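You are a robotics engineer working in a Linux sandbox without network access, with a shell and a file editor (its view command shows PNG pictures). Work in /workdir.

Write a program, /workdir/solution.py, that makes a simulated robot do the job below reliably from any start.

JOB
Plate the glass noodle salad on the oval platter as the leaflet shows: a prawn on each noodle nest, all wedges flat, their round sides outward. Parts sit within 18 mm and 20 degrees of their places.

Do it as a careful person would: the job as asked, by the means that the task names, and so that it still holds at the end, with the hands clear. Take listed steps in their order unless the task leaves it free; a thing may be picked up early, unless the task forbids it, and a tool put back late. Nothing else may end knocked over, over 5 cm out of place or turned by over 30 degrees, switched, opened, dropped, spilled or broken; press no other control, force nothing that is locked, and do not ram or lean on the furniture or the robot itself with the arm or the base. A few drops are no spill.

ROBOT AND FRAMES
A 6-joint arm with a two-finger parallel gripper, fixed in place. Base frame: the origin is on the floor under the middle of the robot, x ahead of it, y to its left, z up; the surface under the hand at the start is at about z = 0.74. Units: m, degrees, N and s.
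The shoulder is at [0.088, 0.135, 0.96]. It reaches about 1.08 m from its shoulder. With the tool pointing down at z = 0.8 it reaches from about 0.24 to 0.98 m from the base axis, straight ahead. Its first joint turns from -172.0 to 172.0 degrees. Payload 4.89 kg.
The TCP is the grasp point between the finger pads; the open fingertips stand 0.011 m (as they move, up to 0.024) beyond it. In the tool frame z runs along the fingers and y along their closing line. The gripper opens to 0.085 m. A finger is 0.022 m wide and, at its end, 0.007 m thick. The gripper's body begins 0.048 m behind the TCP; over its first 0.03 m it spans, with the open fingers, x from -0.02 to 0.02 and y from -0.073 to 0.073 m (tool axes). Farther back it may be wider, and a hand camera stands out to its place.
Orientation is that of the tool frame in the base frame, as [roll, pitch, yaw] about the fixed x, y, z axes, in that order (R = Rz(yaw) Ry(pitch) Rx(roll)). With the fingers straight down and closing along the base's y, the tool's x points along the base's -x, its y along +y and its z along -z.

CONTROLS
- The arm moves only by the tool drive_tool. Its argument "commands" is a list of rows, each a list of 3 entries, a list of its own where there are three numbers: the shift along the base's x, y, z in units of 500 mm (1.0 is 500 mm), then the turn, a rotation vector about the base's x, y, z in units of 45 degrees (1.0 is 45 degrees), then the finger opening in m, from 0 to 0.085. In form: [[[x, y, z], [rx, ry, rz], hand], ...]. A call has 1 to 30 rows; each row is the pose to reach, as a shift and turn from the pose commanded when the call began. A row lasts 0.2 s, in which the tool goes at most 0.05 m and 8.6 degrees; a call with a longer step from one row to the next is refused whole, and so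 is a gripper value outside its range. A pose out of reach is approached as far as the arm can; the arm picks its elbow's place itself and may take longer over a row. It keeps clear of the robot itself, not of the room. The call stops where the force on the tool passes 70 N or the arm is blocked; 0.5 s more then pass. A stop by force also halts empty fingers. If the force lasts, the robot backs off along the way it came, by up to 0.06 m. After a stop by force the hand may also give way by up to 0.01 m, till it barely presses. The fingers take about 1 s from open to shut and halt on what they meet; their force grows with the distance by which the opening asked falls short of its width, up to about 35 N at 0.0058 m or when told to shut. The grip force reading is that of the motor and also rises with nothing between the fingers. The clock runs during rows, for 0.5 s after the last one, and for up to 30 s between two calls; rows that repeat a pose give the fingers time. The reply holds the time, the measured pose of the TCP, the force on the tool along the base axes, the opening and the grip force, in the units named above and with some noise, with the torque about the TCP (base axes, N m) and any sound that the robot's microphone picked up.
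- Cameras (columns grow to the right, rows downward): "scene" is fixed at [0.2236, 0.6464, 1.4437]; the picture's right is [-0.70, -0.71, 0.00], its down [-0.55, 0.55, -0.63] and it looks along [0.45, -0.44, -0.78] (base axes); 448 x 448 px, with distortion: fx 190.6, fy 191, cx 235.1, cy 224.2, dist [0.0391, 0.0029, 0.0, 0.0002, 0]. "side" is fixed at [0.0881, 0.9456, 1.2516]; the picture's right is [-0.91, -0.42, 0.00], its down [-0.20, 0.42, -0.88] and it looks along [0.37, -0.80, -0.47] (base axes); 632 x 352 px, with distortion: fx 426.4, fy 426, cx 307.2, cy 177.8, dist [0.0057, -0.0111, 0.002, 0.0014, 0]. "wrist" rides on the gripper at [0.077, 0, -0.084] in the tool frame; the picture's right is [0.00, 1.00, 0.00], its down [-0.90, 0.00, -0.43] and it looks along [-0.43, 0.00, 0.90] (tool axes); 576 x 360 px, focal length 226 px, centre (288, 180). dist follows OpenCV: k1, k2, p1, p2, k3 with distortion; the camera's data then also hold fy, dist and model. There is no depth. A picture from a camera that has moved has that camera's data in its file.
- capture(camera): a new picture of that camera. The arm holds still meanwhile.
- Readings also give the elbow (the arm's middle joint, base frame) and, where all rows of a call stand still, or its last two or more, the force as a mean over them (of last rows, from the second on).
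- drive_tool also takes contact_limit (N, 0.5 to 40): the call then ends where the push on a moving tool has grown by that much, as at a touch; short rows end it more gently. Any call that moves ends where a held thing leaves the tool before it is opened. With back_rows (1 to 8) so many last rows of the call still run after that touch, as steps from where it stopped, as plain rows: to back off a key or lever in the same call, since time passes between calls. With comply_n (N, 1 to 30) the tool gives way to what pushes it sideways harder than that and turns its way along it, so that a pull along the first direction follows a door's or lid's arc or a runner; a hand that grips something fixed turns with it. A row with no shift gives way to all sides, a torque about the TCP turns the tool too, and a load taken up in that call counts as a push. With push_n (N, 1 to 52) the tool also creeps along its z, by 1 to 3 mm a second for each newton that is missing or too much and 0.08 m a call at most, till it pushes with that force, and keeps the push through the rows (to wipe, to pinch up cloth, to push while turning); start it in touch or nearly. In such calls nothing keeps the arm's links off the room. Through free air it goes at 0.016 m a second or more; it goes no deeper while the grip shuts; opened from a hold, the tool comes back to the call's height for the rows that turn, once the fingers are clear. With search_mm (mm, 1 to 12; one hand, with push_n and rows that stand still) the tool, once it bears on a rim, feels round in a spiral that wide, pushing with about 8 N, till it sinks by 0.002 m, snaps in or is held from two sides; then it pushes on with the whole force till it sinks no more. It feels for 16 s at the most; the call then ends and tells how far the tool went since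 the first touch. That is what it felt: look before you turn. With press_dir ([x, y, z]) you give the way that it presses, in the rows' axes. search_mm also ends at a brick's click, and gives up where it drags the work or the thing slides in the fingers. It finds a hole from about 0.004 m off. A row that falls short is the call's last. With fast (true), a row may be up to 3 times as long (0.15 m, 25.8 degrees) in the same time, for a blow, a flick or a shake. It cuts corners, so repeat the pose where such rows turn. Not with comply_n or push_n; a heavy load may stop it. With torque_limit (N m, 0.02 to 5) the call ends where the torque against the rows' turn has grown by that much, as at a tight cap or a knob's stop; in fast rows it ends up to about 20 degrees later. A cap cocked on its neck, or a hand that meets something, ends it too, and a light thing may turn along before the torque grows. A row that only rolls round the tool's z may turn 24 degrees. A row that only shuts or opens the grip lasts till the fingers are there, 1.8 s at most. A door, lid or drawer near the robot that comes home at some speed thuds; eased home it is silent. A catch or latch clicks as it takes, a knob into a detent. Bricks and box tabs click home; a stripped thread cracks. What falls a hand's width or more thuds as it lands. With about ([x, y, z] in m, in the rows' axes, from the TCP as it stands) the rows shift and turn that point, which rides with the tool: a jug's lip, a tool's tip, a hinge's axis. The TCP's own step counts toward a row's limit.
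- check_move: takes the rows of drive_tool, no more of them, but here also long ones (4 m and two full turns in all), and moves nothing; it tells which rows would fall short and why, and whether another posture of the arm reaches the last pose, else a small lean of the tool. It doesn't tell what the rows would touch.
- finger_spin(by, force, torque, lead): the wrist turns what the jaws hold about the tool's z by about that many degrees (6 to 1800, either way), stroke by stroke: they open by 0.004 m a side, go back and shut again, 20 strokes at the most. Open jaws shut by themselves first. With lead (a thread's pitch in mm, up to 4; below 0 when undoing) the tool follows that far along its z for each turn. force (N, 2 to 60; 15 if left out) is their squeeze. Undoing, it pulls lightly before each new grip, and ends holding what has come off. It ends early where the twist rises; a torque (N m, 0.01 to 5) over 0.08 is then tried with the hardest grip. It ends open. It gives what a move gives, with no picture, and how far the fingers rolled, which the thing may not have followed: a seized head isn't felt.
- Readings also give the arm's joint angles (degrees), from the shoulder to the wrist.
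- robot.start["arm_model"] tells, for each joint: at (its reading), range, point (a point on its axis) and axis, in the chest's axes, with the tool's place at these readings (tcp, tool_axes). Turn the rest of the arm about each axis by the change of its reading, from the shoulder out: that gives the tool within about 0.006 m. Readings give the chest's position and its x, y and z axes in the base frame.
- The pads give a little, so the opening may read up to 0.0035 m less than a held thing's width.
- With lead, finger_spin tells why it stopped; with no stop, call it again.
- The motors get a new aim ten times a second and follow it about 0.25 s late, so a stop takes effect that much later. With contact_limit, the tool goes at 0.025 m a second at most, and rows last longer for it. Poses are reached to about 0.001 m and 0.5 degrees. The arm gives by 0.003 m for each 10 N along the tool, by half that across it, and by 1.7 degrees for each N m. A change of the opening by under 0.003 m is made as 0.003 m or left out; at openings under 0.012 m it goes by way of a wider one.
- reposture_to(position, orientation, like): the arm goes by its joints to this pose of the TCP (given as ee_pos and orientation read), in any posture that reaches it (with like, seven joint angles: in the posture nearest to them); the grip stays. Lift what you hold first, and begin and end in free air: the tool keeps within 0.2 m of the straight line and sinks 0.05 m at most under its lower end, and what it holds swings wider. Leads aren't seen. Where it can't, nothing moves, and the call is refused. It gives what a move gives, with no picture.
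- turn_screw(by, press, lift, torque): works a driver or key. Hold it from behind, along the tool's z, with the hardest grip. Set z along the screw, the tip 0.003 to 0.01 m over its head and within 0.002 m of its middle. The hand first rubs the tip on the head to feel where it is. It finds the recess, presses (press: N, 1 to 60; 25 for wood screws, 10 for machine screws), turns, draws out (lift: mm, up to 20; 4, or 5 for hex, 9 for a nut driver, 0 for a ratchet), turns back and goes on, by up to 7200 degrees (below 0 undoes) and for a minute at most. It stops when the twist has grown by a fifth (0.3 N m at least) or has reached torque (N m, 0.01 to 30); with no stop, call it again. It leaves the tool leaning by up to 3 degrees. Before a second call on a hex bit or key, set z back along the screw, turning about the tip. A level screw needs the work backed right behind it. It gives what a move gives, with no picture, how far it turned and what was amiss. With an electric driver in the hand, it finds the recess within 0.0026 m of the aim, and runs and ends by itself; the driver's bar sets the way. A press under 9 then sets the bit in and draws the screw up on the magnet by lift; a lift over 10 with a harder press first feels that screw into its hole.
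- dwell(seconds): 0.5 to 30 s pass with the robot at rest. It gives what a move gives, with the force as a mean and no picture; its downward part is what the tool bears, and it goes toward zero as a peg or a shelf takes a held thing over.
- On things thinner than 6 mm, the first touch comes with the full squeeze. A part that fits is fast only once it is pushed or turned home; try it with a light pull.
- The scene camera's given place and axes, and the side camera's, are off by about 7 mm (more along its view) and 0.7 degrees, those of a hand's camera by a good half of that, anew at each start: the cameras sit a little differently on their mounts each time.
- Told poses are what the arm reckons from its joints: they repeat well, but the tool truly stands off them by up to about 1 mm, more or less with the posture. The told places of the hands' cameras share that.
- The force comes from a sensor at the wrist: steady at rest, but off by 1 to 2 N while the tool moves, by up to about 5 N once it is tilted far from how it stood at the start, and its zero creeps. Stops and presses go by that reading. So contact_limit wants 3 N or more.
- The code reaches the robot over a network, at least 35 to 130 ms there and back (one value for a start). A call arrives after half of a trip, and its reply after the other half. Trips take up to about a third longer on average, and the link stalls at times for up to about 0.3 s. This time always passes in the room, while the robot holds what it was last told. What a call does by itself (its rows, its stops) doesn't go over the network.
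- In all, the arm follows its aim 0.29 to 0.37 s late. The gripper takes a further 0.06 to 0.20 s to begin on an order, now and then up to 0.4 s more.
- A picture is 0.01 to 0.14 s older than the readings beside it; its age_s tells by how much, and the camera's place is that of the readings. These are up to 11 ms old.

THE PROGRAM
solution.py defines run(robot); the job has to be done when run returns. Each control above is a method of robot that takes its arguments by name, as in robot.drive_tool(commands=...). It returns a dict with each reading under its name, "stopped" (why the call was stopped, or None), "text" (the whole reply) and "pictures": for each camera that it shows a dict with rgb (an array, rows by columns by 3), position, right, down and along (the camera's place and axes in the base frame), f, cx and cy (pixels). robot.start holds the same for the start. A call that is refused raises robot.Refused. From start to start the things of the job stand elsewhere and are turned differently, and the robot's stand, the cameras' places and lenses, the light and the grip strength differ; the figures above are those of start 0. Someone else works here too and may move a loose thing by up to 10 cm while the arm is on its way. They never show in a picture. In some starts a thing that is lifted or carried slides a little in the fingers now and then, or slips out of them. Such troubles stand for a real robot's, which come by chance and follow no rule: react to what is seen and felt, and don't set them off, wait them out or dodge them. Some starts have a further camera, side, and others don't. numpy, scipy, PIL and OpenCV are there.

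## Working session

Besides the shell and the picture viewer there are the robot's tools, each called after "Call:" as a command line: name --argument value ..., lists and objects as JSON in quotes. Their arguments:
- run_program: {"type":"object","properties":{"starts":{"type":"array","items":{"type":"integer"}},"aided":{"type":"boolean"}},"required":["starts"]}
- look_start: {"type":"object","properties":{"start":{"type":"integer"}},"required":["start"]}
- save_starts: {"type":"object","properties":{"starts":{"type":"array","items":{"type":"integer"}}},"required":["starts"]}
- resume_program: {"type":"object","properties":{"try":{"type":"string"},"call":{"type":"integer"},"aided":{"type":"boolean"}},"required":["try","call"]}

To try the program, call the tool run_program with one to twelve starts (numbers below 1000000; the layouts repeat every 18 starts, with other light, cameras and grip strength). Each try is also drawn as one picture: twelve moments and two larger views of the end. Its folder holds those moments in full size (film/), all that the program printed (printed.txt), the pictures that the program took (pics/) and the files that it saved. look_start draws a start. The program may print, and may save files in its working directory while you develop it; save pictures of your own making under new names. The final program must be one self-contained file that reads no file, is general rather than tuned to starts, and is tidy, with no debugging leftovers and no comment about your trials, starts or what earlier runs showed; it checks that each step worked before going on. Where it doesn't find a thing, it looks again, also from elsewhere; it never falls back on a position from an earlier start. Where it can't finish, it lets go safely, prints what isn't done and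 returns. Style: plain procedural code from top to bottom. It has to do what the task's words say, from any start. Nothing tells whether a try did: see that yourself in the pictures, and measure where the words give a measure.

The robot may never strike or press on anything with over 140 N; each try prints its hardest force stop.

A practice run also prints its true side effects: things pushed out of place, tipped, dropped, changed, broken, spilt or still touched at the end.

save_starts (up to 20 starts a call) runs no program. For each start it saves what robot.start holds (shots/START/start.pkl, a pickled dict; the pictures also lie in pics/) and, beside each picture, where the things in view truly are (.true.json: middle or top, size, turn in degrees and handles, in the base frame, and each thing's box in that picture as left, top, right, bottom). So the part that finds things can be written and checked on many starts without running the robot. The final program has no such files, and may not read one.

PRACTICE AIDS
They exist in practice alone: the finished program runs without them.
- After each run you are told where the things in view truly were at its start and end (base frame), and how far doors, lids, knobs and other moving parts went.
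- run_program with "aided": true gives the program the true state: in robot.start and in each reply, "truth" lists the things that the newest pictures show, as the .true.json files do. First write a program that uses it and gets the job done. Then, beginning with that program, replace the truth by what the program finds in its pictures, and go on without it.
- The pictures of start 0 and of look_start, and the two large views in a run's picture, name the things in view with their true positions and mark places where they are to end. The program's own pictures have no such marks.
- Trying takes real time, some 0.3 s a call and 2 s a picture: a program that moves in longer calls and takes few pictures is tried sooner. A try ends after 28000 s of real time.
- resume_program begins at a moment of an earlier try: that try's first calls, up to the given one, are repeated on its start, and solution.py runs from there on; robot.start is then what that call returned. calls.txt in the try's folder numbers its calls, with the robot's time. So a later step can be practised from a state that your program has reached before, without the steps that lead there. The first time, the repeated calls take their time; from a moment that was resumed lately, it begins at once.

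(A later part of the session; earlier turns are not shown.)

View /workdir/pics/a.png

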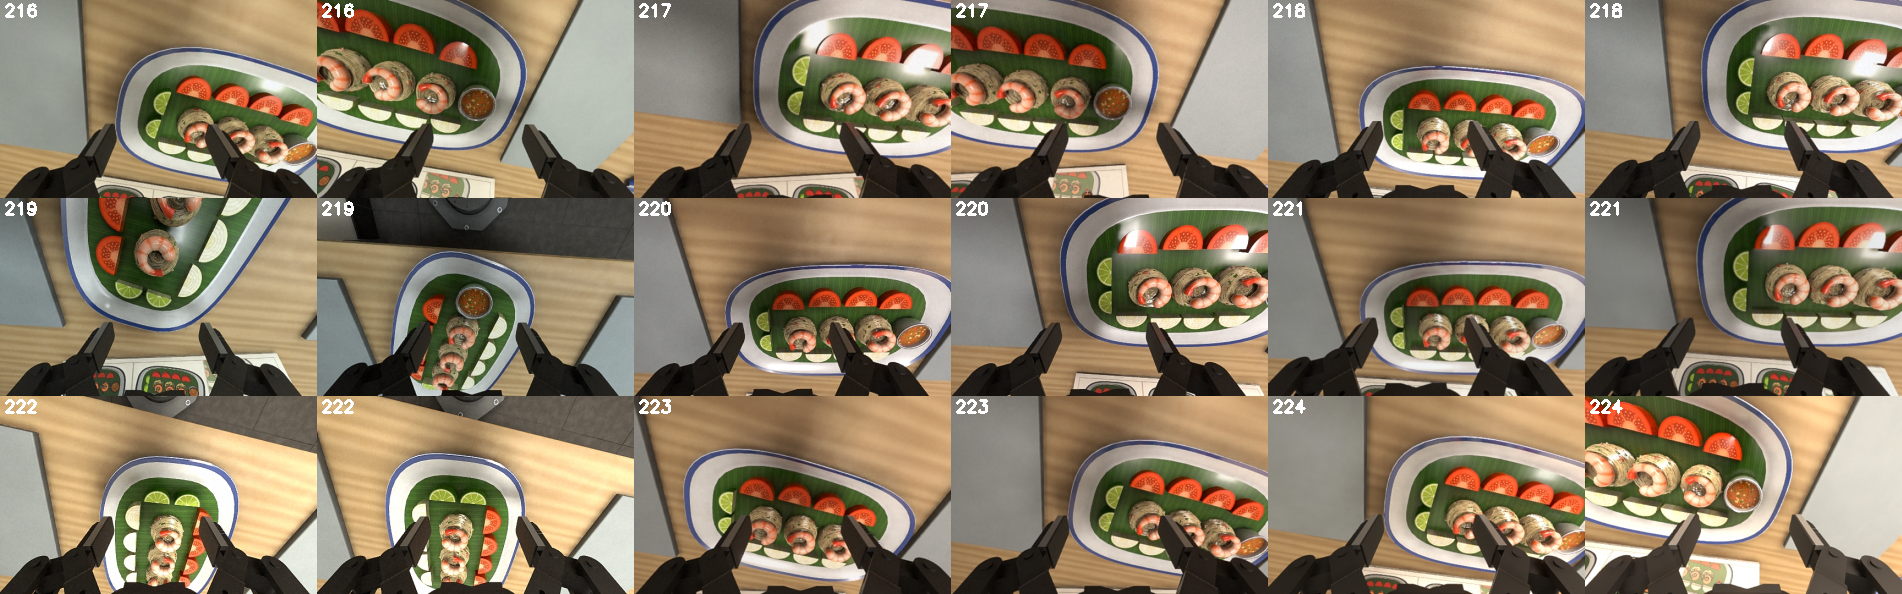

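```bash
cd /workdir && ls && cat src/i_main.py
```

```text
build.sh
chk.py
data
dev.py
e1.py
e2.py
e3.py
ed.py
ends.py
exp
final.py
final.sh
lib0.py
o1.txt
o2.txt
off.py
pics
rl.py
runs
shots
sol.py
solution.py
src
src_v008
src_v010
src_v012
src_v014
src_v016
src_v017
src_v019
src_v020
src_v021
src_v022
src_v023
start0
t1.py
t10.py
t11.py
t12.py
t13.py
t14.py
t15.py
t16.py
t17.py
t18.py
t19.py
t2.py
t20.py
t21.py
t22.py
t23.py
t24.py
t25.py
t26.py
t27.py
t28.py
t29.py
t3.py
t30.py
t31.py
t32.py
t33.py
t34.py
t35.py
t36.py
t37.py
t38.py
t39.py
t4.py
t40.py
t41.py
t42.py
t43.py
t44.py
t45.py
t46.py
t47.py
t48.py
t49.py
t5.py
t50.py
t51.py
t52.py
t53.py
t54.py
t55.py
t6.py
t7.py
t8.py
t9.py
tools_mont.py
tr.sh
# ---------------------------------------------------------------- moving a part

def grip_forces(world):
    """Up to three readings of the grip force; single ones may be far off."""
    yield world.state["grip_force"]
    for _ in range(2):
        world.state = world.robot.dwell(seconds=0.5)
        yield world.state["grip_force"]


def grip(world, part, width):
    """Close on a part by small steps until it is held just firmly enough; tells whether it is held.

    A lighter touch will do when it is felt twice, or on a wedge that is squeezed by a millimetre already.
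    On a part that lies aslant the first touch may be that of one finger alone, so it does not count.
    """
    enough, first, most = SQUEEZE[part.kind]
    aslant = tilt_of(resting(part)[0].R) > 5
    force = 0.0
    for squeeze in np.arange(first, most, GRIP_STEP):
        if world.gap < width - squeeze + 0.0032:
            set_fingers(world, width - squeeze + 0.0036)
        set_fingers(world, width - squeeze)
        touch_will_do = force >= 0.55 * enough or part.kind in WEDGES and squeeze > 0.001
        force = np.median(list(grip_forces(world)))
        trace("grip", round(world.gap, 4), world.state["finger_gap"], [force])
        if touch_will_do and force >= 0.55 * enough or not aslant and force >= enough:
            return True
    return force >= 0.35


def load_of(plan):
    """Points on the held part, in the tool frame."""
    return local(plan.grasp, resting(plan.part)[1])


def lifted(world, plan, pose):
    """The tool's pose raised until it and the held part are at travelling height."""
    return aloft(world, pose, np.r_[hand_points(world.gap), load_of(plan)])


def still_held(world, plan):
    """Whether the part is still between the fingers, by the grip force or, as that may be faint, by sight."""
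    if any(force > 0.35 for force in grip_forces(world)):
        trace_held(world, plan, None)
        return True
    kind, views = plan.part.kind, [look(world)]
    frame = carried_along(make_pose(0 * UP, np.eye(3)), plan.grasp, tool_pose(world))
    R, spread = frame.R @ plan.part.stance, [0.0015, 0.0015, 0.001] + 3 * [0 if kind in ROUND else 2]
    seen = refine(views, outline_of(kind, R), make_pose(frame.p, R), spread)
    trace_held(world, plan, shape_fit(views, kind, seen))
    return shape_fit(views, kind, seen) > 1


def persist(motion):
    """Make a motion, and take it up again after a stop that was not a touch; tells whether it got to its end."""
    return any(motion() for _ in range(3))


def withdraw(world, gap):
    """Open the fingers and draw them up to travelling height."""
    if world.gap < gap:
        set_fingers(world, gap)
    here = tool_pose(world)
    clear = shifted(here, 0.025 * away_from(here))
    top = aloft(world, clear, hand_points(gap))
    if not drive(world, through(world, [here, clear, top], 0.012)):
        move(world, top, 0.012)


def reach_down(world, pose, gap):
    """Bring the fingers, opened to a gap, to just above a pose; tells whether they got there."""
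    set_fingers(world, gap)
    entry = shifted(pose, 0.025 * away_from(pose))
    return travel(world, aloft(world, entry, hand_points(gap))) and feel_to(world, entry) < 0.004


def pick_up(world, plan):
    """Grip a part and lift it to travelling height; tells whether it came along.

    Where the fingertips have little room under them, they feel for the surface and stay just clear of it.
    """
    part = plan.part
    if reach_down(world, plan.pick, plan.entry_gap):
        feel_to(world, shifted(plan.pick, -0.0025 * plan.snug * UP))
        if plan.snug or world.state["stopped"]:
            move(world, shifted(tool_pose(world), 0.0013 * UP))
    rise = tool_pose(world).p[2] - plan.pick.p[2]
    trace("down", world.state["stopped"], (tool_pose(world).p - plan.pick.p) * 1e3, world.state["force"])
    if np.linalg.norm(tool_pose(world).p - plan.pick.p) > 0.005 or not grip(world, part, plan.grasp.width):
        withdraw(world, plan.entry_gap)
        return False
    plan.grasp.p = plan.grasp.p + rise * resting(part)[0].R[2]
    world.held = plan
    top = lifted(world, plan, tool_pose(world))
    if persist(lambda: move(world, top, 0.012)) and still_held(world, plan):
        world.parts = all_but(world, part)
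        return True
    give_up_hold(world)
    return False


def carry(world, plan, step):
    """Take the held part over its goal, and on to a new one if the platter has moved; tells whether it got there."""
    pace = (0.015, 4.0) if plan.part.kind == "bowl" else (0.03, 7.0)
    for _ in range(3):
        over = lifted(world, plan, tool_at(plan.goal, plan.grasp))
        if not (persist(lambda: travel(world, over, load_of(plan), *pace)) and still_held(world, plan)):
            return False
        if not (on_platter(world, plan.goal.p) and follow_platter(world, [snap(world)])):
            return True
        release = (release_at(world, plan.part, plan.grasp, final_goals(world, plan.part, step))
                   or release_at(world, plan.part, plan.grasp, staging_goals(world, plan.part)))
        if release is None:
            return False
        plan.goal, plan.exit_gap = release
    return False


def put_down(world, pose, gap):
    """Lower the held part until the tool is at the pose or meets something, and let go."""
    persist(lambda: feel_to(world, pose) < 0.002 or "force" in (world.state["stopped"] or ""))
    trace("placed", (tool_pose(world).p - pose.p) * 1e3, world.state["stopped"], world.state["force"], world.state["grip_force"])
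    withdraw(world, gap)
    world.held = None


def give_up_hold(world):
    """Set down right here whatever may still be between the fingers."""
    if world.held is not None:
        here = tool_pose(world)
        points = posed(here, np.r_[hand_points(world.gap), load_of(world.held)])
        floor = np.maximum(support(world, points), parts_height(world.parts, points, 0.002))
        put_down(world, shifted(here, (0.001 - (points[:, 2] - floor).min()) * UP), world.gap + 0.005)


def weight_on_tool(world):
    world.state = world.robot.dwell(seconds=0.5)
    return world.state["force"][2]


def drag(world, part):
    """Set the shut fingers lightly on a part and draw it to where there is more room; tells whether there is any."""
    stroke = plan_drag(world, part)
    trace("drag", *(stroke and [stroke[0].p, stroke[1]] or ["none"]))
    if stroke is None:
        return False
    pose, shift = stroke
    if reach_down(world, pose, 0.0) and feel_to(world, shifted(pose, 0.008 * UP)) < 0.002:
        unloaded = weight_on_tool(world)
        for _ in range(26):
            move(world, shifted(tool_pose(world), -0.0005 * UP))
            trace("press", (tool_pose(world).p - pose.p)[2] * 1e3, weight_on_tool(world) - unloaded)
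            if weight_on_tool(world) > unloaded + 1.5:
                move(world, shifted(tool_pose(world), shift), 0.003)
                trace("dragged", (tool_pose(world).p - pose.p) * 1e3, world.state["force"], unloaded)
                break
    withdraw(world, 0.0)
    inspect(world, part.p + shift / 2)
    hunt(world, part.kind, [part.p], 0.09)
    return True


def can_shift(world, part):
    return bool(choose_plan(world, part, None) or plan_drag(world, part))


def choose_plan(world, part, step):
    """A move straight to the step's place, or one that rights a tumbled part; else one to a free spot."""
    goals = final_goals(world, part, step) if is_upright(part) else staging_goals(world, part, righting=True)
    plan = plan_move(world, part, goals)
    for roll in (0, 7, -7, 14, -14):
        plan = plan or plan_move(world, part, staging_goals(world, part), roll)
    return plan


def known(world, kind, point, radius):
    return [part for part in world.parts if part.kind == kind and apart(part.p, point) < radius]


def deliver(world, plan, step):
    """Carry the held part to its goal and set it down; tells whether it is then seen there."""
    if not carry(world, plan, step):
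        give_up_hold(world)
        return False
    part, goal = plan.part, plan.goal
    put_down(world, tool_at(goal, plan.grasp), plan.exit_gap)
    world.staged = [] if on_platter(world, goal.p) else world.staged[-5:] + [goal.p]
    world.parts.append(make_part(part.kind, make_pose(goal.p, goal.R @ part.stance), 0.0))
    for yaw in (0, 90):
        inspect(world, goal.p, liked=turn(UP, yaw) @ tool_pose(world).R)
        if known(world, part.kind, goal.p, 0.03):
            return True
    return False


def look_back(world, part):
    """Look along the way by which a part was carried until it turns up."""
    end = at_height(tool_pose(world).p, part.p[2])
    hunt(world, part.kind, np.linspace(end, part.p, int(apart(part.p, end) / 0.1) + 2), 0.09)


def transfer(world, part, step):
    """Look at a part from near by, and move it toward the place of the step or, with no step, aside."""
    plan = choose_plan(world, part, step)
    inspect(world, part.p, liked=plan and plan.pick.R)
    seen = known(world, part.kind, part.p, 0.015)
    if not seen:
        print(f"The {part.kind} is not where it seemed to be.")
        hunt(world, part.kind, [part.p], 0.2)
        hunt(world, part.kind, [part.p], 0.09)
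        return
    part = seen[0]
    if step and (is_done(world, step) or not is_spare(world, part, step)):
        return
    plan = choose_plan(world, part, step)
    trace_plan(part, plan)
    if plan is None:
        world.failed.clear()
        if not drag(world, part):
            world.stuck.append(part)
    elif not pick_up(world, plan):
        print(f"The {part.kind} did not come up.")
        world.failed.append(plan.pick)
        inspect(world, part.p)
        hunt(world, part.kind, [part.p], 0.09)
    elif not deliver(world, plan, step):
        print(f"The {part.kind} did not get to its place.")
        world.failed.append(plan.pick)
        look_back(world, part)


# ---------------------------------------------------------------- the job

# How far a part may be off its place, in units of 8 mm and 10 degrees: when just set, later on, and at the most.
STRICT, FAIR, LENIENT = 1.0, 1.35, 1.6
MOST_TRIES = 12


def fits(world, part, step, slack):
    """Whether a part lies as a step of the recipe asks."""
    place = place_of(world, step)
    turned = 0 if part.kind in ROUND else abs(wrap(heading(part.R[:, 0]) - heading(place.R[:, 0])))
    return (part.kind == step[0] and apart(part.p, place.p) < 0.008 * slack and abs(part.p[2] - place.p[2]) < 0.007
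            and turned < 10 * slack and is_upright(part) and tilt_of(part.R) < 11 * slack)


def is_done(world, step):
    """Whether a step is seen to be done; less is asked of it once a few tries have ended nearly right."""
    slack = world.slack if world.nearly[step] < 3 else LENIENT
    return any(part.sure > 0 and fits(world, part, step, slack) for part in world.parts)


def is_due(world, step):
    """Whether a step is still to be tried; a prawn waits for its nest."""
    ready = step[0] != "prawn" or is_done(world, ("nest", *step[1:3], 0))
    return ready and world.tries[step] < MOST_TRIES and not is_done(world, step)


def is_spare(world, part, step):
    """Whether a part has no place of its own on the platter, unless that of the step."""
    return not any(fits(world, part, other, LENIENT) for other in RECIPE if other != step)


def was_stuck(world, part):
    return any(apart(part.p, old.p) < 0.01 for old in world.stuck)


def spare_parts(world, step):
    """The parts that are free for a step, the nearest first and those that could not be gripped last."""
    spare = [part for part in world.parts if part.kind == step[0] and is_spare(world, part, step)]
    place = place_of(world, step)
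    return sorted(spare, key=lambda part: apart(part.p, place.p) + was_stuck(world, part))


def search(world, step):
    """Look for a missing part: on the platter, over the whole table, at doubtful sightings, and from lower down."""
    kind = step[0]
    print(f"Looking for another {kind}.")
    hunt(world, kind, [place_of(world, step).p], 0.09, turn(UP, 90) @ tool_pose(world).R)
    if spare_parts(world, step):
        return
    hints = [part.p for part in take_stock(world, sweep(world)) if part.kind == kind]
    hunt(world, kind, hints[:4], 0.065)
    hunt(world, kind, posed(world.platter, grid([-0.1, 0.0, 0.1], [-0.04, 0.04], [0.015])), 0.09)
    spots = posed(world.table, grid(np.arange(world.near + 0.08, 0.45, 0.14), np.arange(-0.5, 0.6, 0.2), [0.015]))
    for spot in spots[np.hypot(spots[:, 0], spots[:, 1]) < 1.05]:
        hunt(world, kind, [spot], 0.15, turn(UP, heading(spot)) @ DOWN)


def is_blocked(world, part, step):
    """Whether the step's place lacks room for the part or for the fingers round it."""
    goals = final_goals(world, part, step)
    return is_upright(part) and not any(release_at(world, part, grasp, goals) for grasp in grasps(world, part, 0)[:40])


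def neighbours(world, point, part):
    """The other parts round a point that nothing lies on: the near ones first, and strays before plated ones."""
    near = [other for other in world.parts
            if other is not part and apart(other.p, point) < 0.065 and not is_covered(other, world.parts)]
    return sorted(near, key=lambda other: apart(other.p, point) - 0.04 * is_spare(world, other, None))


def next_to_move(world, part, step):
    """The part itself or what has to go first: one that blocks its place, hems it in or lies on it."""
    if is_blocked(world, part, step):
        part = next(iter(neighbours(world, place_of(world, step).p, part)), part)
    if was_stuck(world, part) and not can_shift(world, part):
        part = next((other for other in neighbours(world, part.p, part) if can_shift(world, other)), part)
    return next((other for other in world.parts if is_covered(part, [other])), part)


def attempt(world, step):
    """One try at a step of the recipe."""
    world.tries[step] += 1
    trace("step", step, world.tries[step], world.state["time"])
    if any(is_blocked(world, part, step) for part in spare_parts(world, step)[:1]):
        inspect(world, place_of(world, step).p)
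    if not spare_parts(world, step):
        search(world, step)
    spare = spare_parts(world, step)
    if not spare:
        world.tries[step] += MOST_TRIES // 2
    elif not is_done(world, step):
        part = next_to_move(world, spare[0], step)
        transfer(world, part, step if part is spare[0] else None)
    settle_doubts(world)
    world.nearly[step] += any(fits(world, part, step, LENIENT) for part in world.parts)


def look_over(world):
    """Make sure of every step by new pictures; each prawn gets a look of its own."""
    doubt_plated(world)
    for step in RECIPE:
        if step[0] == "prawn" or not is_done(world, step):
            inspect(world, place_of(world, step).p, 0.075, turn(UP, heading(world.platter.p)) @ DOWN)


def plate(world):
    """Work through the recipe and look the platter over, again while something is amiss."""
    for _ in range(5):
        for step in RECIPE:
            while is_due(world, step):
                attempt(world, step)
        world.slack = FAIR
        look_over(world)
        if not any(is_due(world, step) for step in RECIPE):
            return


def run(robot):
    world = SimpleNamespace(
        robot=robot, state=robot.start, gap=OPEN, held=None,
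        shoulder=np.array(robot.start["chest position"]) + [0.06, 0, 0], leaflet=None, cloth=None, boards=[],
        parts=[], slack=STRICT, failed=[], stuck=[], staged=[],
        tries=dict.fromkeys(RECIPE, 0), nearly=dict.fromkeys(RECIPE, 0))
    trace_start(world)
    try:
        if survey(world):
            trace_world(world)
            plate(world)
            middle = world.platter.p
            travel(world, camera_over(middle * [0.8, 0.8, 1], world.table.p[2] + HIGH, heading(middle)))
            trace_end(world)
        else:
            print("The platter was not found.")
    except robot.Refused as refusal:
        print(f"The robot refused a call: {refusal}")
        give_up_hold(world)
    for step in RECIPE:
        if not is_done(world, step):
            print(f"Not done: the {step[0]} at x = {step[1]} m, y = {step[2]} m on the platter.")
```

```bash
cd /workdir && cat src/h_grasp.py
```

```text
# ---------------------------------------------------------------- planning a move

# For a part that lies flat: the heights over its underside between which the pads bear on it, and those for the tips.
HOLD_HEIGHTS = {"nest": ((0.010, 0.018), (0.005, 0.008, 0.0115)), "prawn": ((0.004, 0.010), (0.002, 0.004)),
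                "bowl": ((0.012, 0.024), (0.007, 0.0115))}
HOLD_HEIGHTS.update(dict.fromkeys(WEDGES, ((0.0, 0.013), (0.0025, 0.005, 0.008, 0.0107))))
TIPPED = 56  # a standing part that is let go at this lean falls flat
FLIPPED = {"prawn": 110, "nest": 122}  # and one that is upside down falls on its other side
# Soft food is dented when the jaws are sent much more than a millimetre under its width, so they close by small steps.
GRIP_STEP = 0.0004
# By kind: the grip force that is enough, and how far under the part's width the jaws are sent at first and at most.
SQUEEZE = {"nest": (0.8, 0.0008, 0.006), "prawn": (0.8, 0.0, 0.006), "bowl": (10.0, 0.003, 0.006)}
SQUEEZE.update(dict.fromkeys(WEDGES, (0.8, 0.0004, 0.004)))


def resting(part):
    """A part's frame with z up as it lies, and its body in that frame."""
    return make_pose(part.p, part.R @ part.stance.T), BODY[part.kind] @ part.stance.T


def closing_ways(part):
    """Directions in which the fingers may close on a part, in its resting frame, each with its cost."""
    if part.kind == "tomato" and is_upright(part):
        return [(0, 0.0), (180, 0.0)]
    if is_standing(part) or part.kind in WEDGES:
        return [(0, 0.0), (180, 0.0), (90, 5.0), (-90, 5.0)]
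    return [(angle, 1.5 * abs(np.sin(np.radians(angle))) * (part.kind == "prawn")) for angle in range(0, 360, 15)]


def hold_heights(part, level):
    """The heights between which the pads bear on a part that is widest at a level, and those for the tips."""
    if is_upright(part):
        return HOLD_HEIGHTS[part.kind]
    tips = np.unique(np.maximum(level + np.array([0.0015, -0.001, -0.004, -0.007]), 0.0016))
    return (max(level - 0.004, 0.0), max(level + 0.004, 0.005)), tips


def grasps(world, part, roll):
    """Ways to hold a part, as tool poses in its resting frame, the best first; roll leans the pads on its sides."""
    frame, body = resting(part)
    bottom = body[:, 2].min()
    now = yaw_and_lean(world, tool_pose(world))[0]
    pitches = [0, 12, -12, 24, -24, 35, -35] + [46, -46, 51, -51, 60, -60, 71, -71] * (not is_upright(part))
    options = []
    for angle, way_cost in closing_ways(part):
        spin = turn(UP, angle)
        spots = body @ spin
        sides = [spots[sign * spots[:, 1] > (sign * spots[:, 1]).max() - 0.0003].mean(0) for sign in (-1, 1)]
        width, middle = np.ptp(spots[:, 1]), np.mean(sides, axis=0)
        (low, high), tip_heights = hold_heights(part, middle[2] - bottom)
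        bearings = np.array([[[side[0], side[1], bottom + z] for z in np.linspace(low, high, 27)] for side in sides])
        twist = abs(yaw_and_lean(world, make_pose(frame.p, frame.R @ spin @ DOWN))[0] - now)
        for pitch in pitches:
            R = turn([1, 0, 0], roll) @ turn([0, 1, 0], pitch) @ DOWN
            for height, offset in grid(tip_heights, np.arange(-0.012, 0.0121, 0.004)):
                tip = np.array([middle[0] + offset, middle[1], bottom + height + 0.011 * abs(R[2, 0])])
                on_pad = (bearings - tip) @ R
                overlap = ((np.abs(on_pad[..., 0]) < 0.0085) & (on_pad[..., 2] < 0)).mean(1).min() * (high - low)
                if overlap > 0.0019:
                    cost = way_cost + abs(pitch) / 8 + 150 * abs(offset) + 0.012 / overlap + 40 * height + twist / 200
                    options.append(make_pose(spin @ (tip - tip_of(width) * R[:, 2]), spin @ R, width=width, cost=cost))
    return sorted(options, key=lambda grasp: grasp.cost)


def tool_at(frame, grasp):
    return make_pose(posed(frame, grasp.p), frame.R @ grasp.R)


def away_from(pose):
    """The way up along which the pads slide past what is between them."""
    return unit(UP - pose.R[2, 1] * pose.R[:, 1])


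def access(world, pose, width, load, parts, gaps):
    """The widest of the gaps with which the fingers get to the pose and away again, or None."""
    if (headroom(world, pose, hand_points(width), parts) < 0.0004
            or headroom(world, aloft(world, pose, np.r_[hand_points(width), load]), load, parts) < 0.004):
        return None
    for gap in gaps:
        if all(headroom(world, shifted(pose, back * away_from(pose)), hand_points(gap), parts) > 0.0004
               for back in (0.0, 0.01, 0.04)):
            return gap
    return None


def release_at(world, part, grasp, goals):
    """The first of the goals at which a part held so can be let go, and the fingers' gap for that; or None."""
    load, others = local(grasp, resting(part)[1]), all_but(world, part)
    for goal in goals:
        gap = access(world, tool_at(goal, grasp), grasp.width, load, others, grasp.width + np.array([0.008, 0.005]))
        if gap is not None:
            return goal, gap
    return None


def plan_move(world, part, goals, roll=0):
    """The best way to bring a part's resting frame to one of the goals, or None.

    At the goal the fingers have to stand side by side, so that neither is under the part, and not to lie too flat.
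    """
    frame, body = resting(part)
    ups, costs = np.array([goal.R[2] for goal in goals]), np.array([goal.cost for goal in goals])
    best = None
    for grasp in grasps(world, part, roll) if goals else ():
        if best is not None and grasp.cost > best.cost:
            break
        pick = tool_at(frame, grasp)
        suited = (np.abs(ups @ grasp.R[:, 1]) < 0.245) & (ups @ grasp.R[:, 2] < -0.3)
        failures = sum(abs(pick.R[:, 1] @ old.R[:, 1]) > 0.9 for old in failures_at(world, part))
        if failures > 1 or not suited.any():
            continue
        gaps = grasp.width + np.array([0.013, 0.009, 0.006])
        entry_gap = access(world, pick, grasp.width, local(grasp, body), all_but(world, part), gaps)
        if entry_gap is None:
            continue
        snug = headroom(world, pick, hand_points(entry_gap), []) < 0.0018
        cost = grasp.cost + 200 * (gaps[0] - entry_gap) + snug + 3 * failures
        suited &= cost + costs < (np.inf if best is None else best.cost)
        release = release_at(world, part, grasp, [goals[k] for k in np.flatnonzero(suited)])
        if release is not None and gets_to(world, pick) and gets_to(world, tool_at(release[0], grasp)):
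            best = SimpleNamespace(part=part, grasp=grasp, pick=pick, entry_gap=entry_gap, snug=snug,
                                   goal=release[0], exit_gap=release[1], cost=cost + release[0].cost)
    return best


def plan_drag(world, part):
    """The pose of the shut fingers on top of a hemmed-in part and a shift after which it can be gripped, or None."""
    frame, body, others = resting(part)[0], posed(part, BODY[part.kind]), all_but(world, part)
    crown = body[body[:, 2] > body[:, 2].max() - 0.001].mean(0)
    holds = grasps(world, part, 0)[:40]

    def sunk(points):
        floors = [support(world, points), furniture(world, points, 0.012), parts_height(others, points, 0.0)]
        return np.sum(points[:, 2] < np.max(floors, axis=0) - 0.003)

    def is_free(pose, gap):
        return access(world, pose, gap, hand_points(gap), others, [gap]) is not None

    for spare, length, angle in grid([0.02, 0.01], [0.015, 0.03, 0.045], np.arange(0, 360, 15)):
        shift = length * turn(UP, angle)[:, 0]
        if (all(sunk(body + share * shift) <= sunk(body) for share in (0.2, 0.4, 0.7, 1.0))
                and any(is_free(tool_at(shifted(frame, shift), hold), hold.width + spare) for hold in holds)):
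            for yaw in heading(part.p) + np.array([0, 30, -30, 60, -60, 90]):
                pose = make_pose(crown + tip_of(0.0) * UP, turn(UP, yaw) @ DOWN)
                if all(is_free(shifted(pose, share * shift), 0.0) for share in (0.0, 0.5, 1.0)):
                    return pose, shift
    return None


def failures_at(world, part):
    """The tool poses from which a part lying about here has not come along."""
    return [pick for pick in world.failed if apart(pick.p, part.p) < 0.025]


def all_but(world, part):
    return [other for other in world.parts if other is not part and not rides_on(other, part)]


def has_room(world, body, parts):
    """Whether a body can be set there without landing on anything but its support."""
    return (body[:, 2].min() > parts_height(parts, body, 0.0005).max() - 0.002
            and not furniture(world, body, 0.012).any())


def usable(world, part, goals):
    """The goals that have room for a part, the best first."""
    frame, body = resting(part)
    goals = [goal for goal in goals if has_room(world, posed(goal, body), all_but(world, part))]
    return sorted(goals, key=lambda goal: goal.cost + angle_between(goal.R, frame.R) / 360)


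def place_of(world, step):
    """The pose that a step of the recipe asks for; that of a prawn is drawn toward the middle of its nest."""
    kind, x, y, yaw = step
    p = posed(world.platter, [x, y, SIZE[kind][2] / 2 + (kind == "prawn") * SIZE["nest"][2]])
    for part in world.parts:
        if kind == "prawn" and part.kind == "nest" and apart(part.p, p) < 0.015:
            p = at_height((part.p + p) / 2, max(p[2], part.p[2] + (SIZE["nest"][2] + SIZE["prawn"][2]) / 2))
    return make_pose(p, world.platter.R @ turn(UP, yaw))


def final_goals(world, part, step):
    """Poses for a part's resting frame at its place: any turn for a round part, and a little aside if need be."""
    if step is None or not is_upright(part):
        return []
    place = place_of(world, step)
    yaws = range(0, 360, 15) if part.kind in ROUND else [0]
    outward = unit(at_height(place.p - world.platter.p, 0.0))
    shifts = [(0.0, 0 * UP)] + [(500 * way, way * turn(UP, angle) @ outward)
                                for way in (0.003, 0.006) for angle in range(0, 360, 90)]
    return usable(world, part, [make_pose(place.p + shift + 0.0005 * UP, place.R @ turn(UP, yaw), cost=cost)
                                for cost, shift in shifts for yaw in yaws])


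def righting_turns(part):
    """Turns of a tumbled part's resting frame after which it falls flat, right side up, when it is let go."""
    if not is_standing(part):
        return [turn(axis, FLIPPED[part.kind]) for axis in COMPASS[::2]]
    return turn([1, 0, 0], [-TIPPED, TIPPED] if part.kind in WEDGES else [-TIPPED])


def free_spots(world, part, shunned):
    """Flat spots with room for a part and the hand, away from the shunned ones: roomy ones in easy reach first."""
    spots = posed(world.table, grid(np.arange(world.near + 0.07, 0.25, 0.015), np.arange(-0.5, 0.5, 0.015), [0.0]))
    spots = spots[oval_size(local(world.platter, spots)) > RIM]
    strain = np.abs(np.hypot(spots[:, 0], spots[:, 1]) - 0.62)
    order = np.argsort(np.linalg.norm(spots - part.p, axis=1) + 3 * strain)
    others, free = all_but(world, part), []
    for room, berth, most_strain in ((0.05, 0.08, 0.18), (0.04, 0.05, 0.23), (0.03, 0.03, 0.28)):
        around = np.r_[ring(room / 2, 0.0, 12), ring(room, 0.0, 16)]
        for spot in spots[order[strain[order] < most_strain]]:
            if len(free) < 4 and all(apart(spot, other) > 0.07 for other in free + shunned):
                levels = support(world, spot + around)
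                if (np.ptp(levels) < 1e-4 and not parts_height(others, spot + around, 0.015).any()
                        and not furniture(world, spot + around, berth).any()):
                    free.append(at_height(spot, levels[0]))
    return free


def staging_goals(world, part, righting=False):
    """Poses on free spots from which a part can be gripped anew: righted, or as it lies but on a spot not yet tried."""
    free = free_spots(world, part, [] if righting else world.staged)
    goals = []
    for lean in righting_turns(part) if righting else [np.eye(3)]:
        for rise in (0.001, 0.003, 0.006) if righting else (0.0005,):
            lift = (rise - (resting(part)[1] @ lean[2]).min()) * UP
            goals += [make_pose(spot + lift, R, cost=0.3 * rank + 200 * rise)
                      for rank, spot in enumerate(free) for R in turn(UP, np.arange(0, 360, 30)) @ lean]
    return usable(world, part, goals)
```

```bash
cd /workdir && cat build.sh final.sh && cat runs/026_start221/printed.txt && sed -n 1,140p runs/026_start221/calls.txt | cut -c1-160
```

```text
#!/bin/sh
cd /workdir; cat src/*.py > sol.py; cp sol.py solution.py
#!/bin/sh
# the clean program: no traces
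cd /workdir; cat src/[a-i]*.py | grep -v -E '^\s*trace(_[a-z]+)?\(' > final.py; cp final.py solution.py
The nest did not come up.
The nest did not come up.
The nest did not come up.
The nest did not come up.
The nest did not come up.
The nest did not come up.
1 3.1 s drive_tool
2 6.1 s drive_tool
3 6.2 s capture
4 7.5 s drive_tool
5 7.6 s capture
6 10.7 s drive_tool
7 10.8 s capture
8 13.3 s drive_tool
9 13.5 s capture
10 15.2 s drive_tool
11 15.3 s capture
12 18.6 s drive_tool
13 18.7 s capture
14 22.0 s drive_tool
15 22.1 s capture
16 26.0 s drive_tool
17 26.1 s capture
18 27.8 s drive_tool
19 27.9 s capture
20 30.4 s drive_tool
21 30.5 s capture
22 32.7 s drive_tool
23 36.2 s drive_tool
24 37.3 s drive_tool
25 40.9 s drive_tool
26 42.6 s drive_tool
27 44.7 s drive_tool
28 46.2 s check_move
29 49.3 s drive_tool
30 49.4 s capture
31 49.6 s check_move
32 52.1 s drive_tool
33 52.2 s capture
34 52.3 s check_move
35 55.0 s drive_tool
36 55.1 s capture
37 55.3 s check_move
38 57.5 s drive_tool
39 57.5 s capture
40 57.7 s check_move
41 60.2 s drive_tool
42 60.3 s capture
43 60.5 s check_move
44 63.8 s drive_tool
45 63.9 s capture
46 64.0 s check_move
47 66.4 s drive_tool
48 66.5 s capture
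49 66.8 s check_move
50 70.1 s drive_tool
51 70.2 s capture
52 70.4 s check_move
53 72.9 s drive_tool
54 73.0 s capture
55 103.1 s check_move
56 103.2 s check_move
57 103.3 s check_move
58 106.2 s drive_tool
59 106.3 s capture
60 106.5 s check_move
61 107.6 s drive_tool
62 107.7 s capture
63 108.9 s check_move
64 109.0 s check_move
65 110.3 s drive_tool
66 110.4 s check_move
67 111.3 s drive_tool
68 114.0 s drive_tool
69 116.7 s drive_tool
70 118.0 s drive_tool
71 119.1 s dwell
72 120.2 s dwell
73 121.7 s drive_tool
74 123.1 s drive_tool
75 124.2 s dwell
76 125.4 s dwell
77 127.0 s drive_tool
78 127.2 s check_move
79 130.1 s drive_tool
80 130.2 s capture
81 134.3 s drive_tool
82 135.4 s drive_tool
83 137.3 s drive_tool
84 138.6 s drive_tool
85 138.7 s check_move
86 139.8 s drive_tool
87 139.9 s capture
88 140.1 s check_move
89 141.2 s drive_tool
90 141.3 s capture
91 142.6 s check_move
92 142.7 s check_move
93 142.8 s check_move
94 146.0 s drive_tool
95 146.1 s capture
96 146.2 s check_move
97 147.3 s drive_tool
98 147.4 s capture
99 148.4 s check_move
100 148.5 s check_move
101 150.7 s drive_tool
102 150.8 s check_move
103 151.7 s drive_tool
104 154.4 s drive_tool
105 157.3 s drive_tool
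106 158.6 s drive_tool
107 159.7 s dwell
108 160.8 s dwell
109 162.5 s drive_tool
110 163.6 s dwell
111 164.7 s dwell
112 164.8 s capture
113 167.8 s drive_tool
114 168.9 s drive_tool
115 170.4 s drive_tool
116 171.7 s drive_tool
117 171.8 s check_move
118 172.9 s drive_tool
119 173.0 s capture
120 173.1 s check_move
121 174.2 s drive_tool
122 174.3 s capture
123 175.6 s check_move
124 175.7 s check_move
125 175.8 s check_move
126 175.9 s check_move
127 176.1 s check_move
128 177.8 s drive_tool
129 177.9 s capture
130 178.1 s check_move
131 179.1 s drive_tool
132 179.2 s capture
133 180.4 s check_move
134 180.5 s check_move
135 181.8 s drive_tool
136 181.9 s check_move
137 182.8 s drive_tool
138 185.5 s drive_tool
139 188.2 s drive_tool
140 189.3 s drive_tool
```

```bash
cd /workdir && cat src/z_trace.py && cat tr.sh && cat chk.py
```

```text
import pickle, time
LOG = SimpleNamespace(looks=[], held=[], t0=time.time())
def fmt(a):
    if isinstance(a, (np.ndarray, list)) and len(a) and not isinstance(a[0], str): return str(np.round(np.asarray(a, float), 4).tolist())
    return str(round(float(a), 4)) if isinstance(a, (float, np.floating)) else str(a)
LOG.lines=[]
_print=print
def print(*a):
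    LOG.lines.append(' '.join(map(str,a)))
    if not str(a[0]).startswith('.') or 'time' in str(a[0]): _print(*a)
def trace(*a): print('.', *map(fmt, a))
def show(q):
    t = ''
    T = [t for t in LOG.world.state.get('truth') or [] if q.kind in t['name'] and apart(np.array(t['centre']), q.p) < .02]
    if T: t = f" err{np.round((q.p - T[0]['centre']) * 1e3).astype(int).tolist()},{wrap(heading(q.R[:, 0]) - T[0]['yaw']) * (q.kind not in ROUND):.0f},t{T[0]['tilt']}"
    return f"{q.kind}{np.round(q.p * 1e3).astype(int).tolist()} y{heading(q.R[:, 0]):.0f} t{tilt_of(q.R):.0f}{'F' if q.R[2, 2] < -.5 else ''} s{q.sure:.2f}{t}"
def trace_parts(name, parts): print('.', name, ' | '.join(map(show, parts)))
def trace_look(world, point, views, found):
    LOG.looks.append((point, [v.picture for v in views], world.state.get('truth'), world.platter))
    trace_parts(f'look{len(LOG.looks) - 1}', sorted(found, key=lambda q: apart(q.p, point))[:7])
def trace_plan(part, plan):
    if plan is None: return print('. no plan')
    print(f". plan {part.kind} cost {plan.cost:.1f} width {plan.grasp.width:.4f} entry {plan.entry_gap:.4f} snug {plan.snug} lean {tilt_of(plan.pick.R):.0f} rel {fmt(plan.grasp.p)} goal {fmt(plan.goal.p)} {'' if on_platter(LOG.world, plan.goal.p) else 'STAGE'}")
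def trace_held(world, plan, score):
    tool = tool_pose(world); frame = carried_along(make_pose(0 * UP, np.eye(3)), plan.grasp, tool)
    T = [t for t in world.state.get('truth') or [] if plan.part.kind in t['name'] and np.linalg.norm(np.array(t['centre']) - frame.p) < .03]
    true = T and f"true {fmt(np.round((T[0]['centre'] - frame.p) @ tool.R * 1e3, 1))} y{wrap(T[0]['yaw'] - heading(frame.R[:, 0])):.0f} t{T[0]['tilt']}"
    print(f". held {plan.part.kind} {score and round(score, 2)} f{world.state['grip_force']} {true}")
def trace_check(reply, poses):
    if 'would fall short' in reply['text']: print('. check', len(poses), fmt(poses[-1].p), round(tilt_of(poses[-1].R)), reply['text'][17:150])
def trace_way(world, way, load):
    if len(load): print('. way', [np.round(local(world.platter, q.p) * 1e3).astype(int).tolist() for q in way])
def trace_start(world): LOG.world = world
def trace_world(world):
    LOG.survey = dict({k: v for k, v in vars(world).items() if k not in ('robot', 'views')}, pictures=[v.picture for v in world.views])
    LOG.survey = pickle.loads(pickle.dumps(LOG.survey))
    print('. table', fmt([heading(world.table.R[:, 0]), world.near, world.far, world.right, world.left]), 'boards', [fmt(b.half * 2) for b in world.boards], 'leaflet', world.leaflet and fmt(world.leaflet.p))
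def trace_end(world):
    for step in RECIPE:
        pl = place_of(world, step)
        for q in world.parts:
            if q.kind == step[0] and apart(q.p, pl.p) < .025: print('. end', step, np.round(local(world.platter, q.p)[:2] * 1e3, 1), round(wrap(heading(q.R[:, 0]) - heading(pl.R[:, 0]))) * (q.kind not in ROUND), round(tilt_of(q.R)), round(q.sure, 2), world.tries[step])
    print('. time', world.state['time'], 'real', round(time.time() - LOG.t0))
_run = run
def run(robot):
    try: _run(robot)
    finally: open('trace.txt','w').write('\n'.join(LOG.lines)+'\n'); pickle.dump(dict(survey=getattr(LOG, 'survey', None), looks=LOG.looks, held=LOG.held), open('log.pkl', 'wb'))
#!/bin/sh
# tr.sh dir 'from-pattern' n width : compact trace
grep -v -E "^. (platter|end)" runs/$1/trace.txt | awk '/^. grip/{g=g" "$3":"$5; next} {if(g!=""){print ". grip"g; g=""} print}' | sed -n "/$2/,\$p" | head -$3 | sed 's/stopped in row [0-9]*: the force on the tool changed[^[]*/TOUCH /; s/ cost / c/; s/ snug False//' | cut -c1-${4:-170}
# summary of traced runs: python chk.py 023
import sys,glob,re
for d in sorted(glob.glob(f'runs/{sys.argv[1]}_*')):
    try: T=open(d+'/trace.txt').read().split('\n')
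    except FileNotFoundError: print(d,'no trace'); continue
    c=lambda p: sum(bool(re.search(p,l)) for l in T)
    st=[l for l in T if l.startswith('. stock')]
    print(d[5:],'stock',st and st[0].count('|')+1,'min',st and min(re.findall(r' s(\d\.\d+)',st[0])),'| check',c('^. check'),'noway',c('^. no way'),'short',c('^. short'),'left',c('left the tool'),'DROP',c('DROP'),'stage',c('STAGE'),'drag',c('^. drag'),'search',c('^Looking'),'notup',c('did not come'),'notthere',c('did not get'),'moved',c('seemed'),'NOT DONE',c('^Not done'),[l for l in T if l.startswith('. time')])
```

```bash
cd /workdir && ls runs/026_start221/pics | head -60 | tr '\n' ' ' && ./build.sh && wc -l solution.py
```

```text
000_scene.json 000_scene.png 000_side.json 000_side.png 000_wrist.json 000_wrist.png 004_wrist.json 004_wrist.png 006_wrist.json 006_wrist.png 008_wrist.json 008_wrist.png 011_wrist.json 011_wrist.png 013_wrist.json 013_wrist.png 016_wrist.json 016_wrist.png 018_wrist.json 018_wrist.png 021_wrist.json 021_wrist.png 023_wrist.json 023_wrist.png 025_wrist.json 025_wrist.png 037_wrist.json 037_wrist.png 041_wrist.json 041_wrist.png 044_wrist.json 044_wrist.png 048_wrist.json 048_wrist.png 051_wrist.json 051_wrist.png 055_wrist.json 055_wrist.png 058_wrist.json 058_wrist.png 062_wrist.json 062_wrist.png 065_wrist.json 065_wrist.png 071_wrist.json 071_wrist.png 074_wrist.json 074_wrist.png 096_wrist.json 096_wrist.png 1000_wrist.json 1000_wrist.png 1003_wrist.json 1003_wrist.png 1006_wrist.json 1006_wrist.png 1009_wrist.json 1009_wrist.png 1012_wrist.json 1012_wrist.png 1979 solution.py
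```

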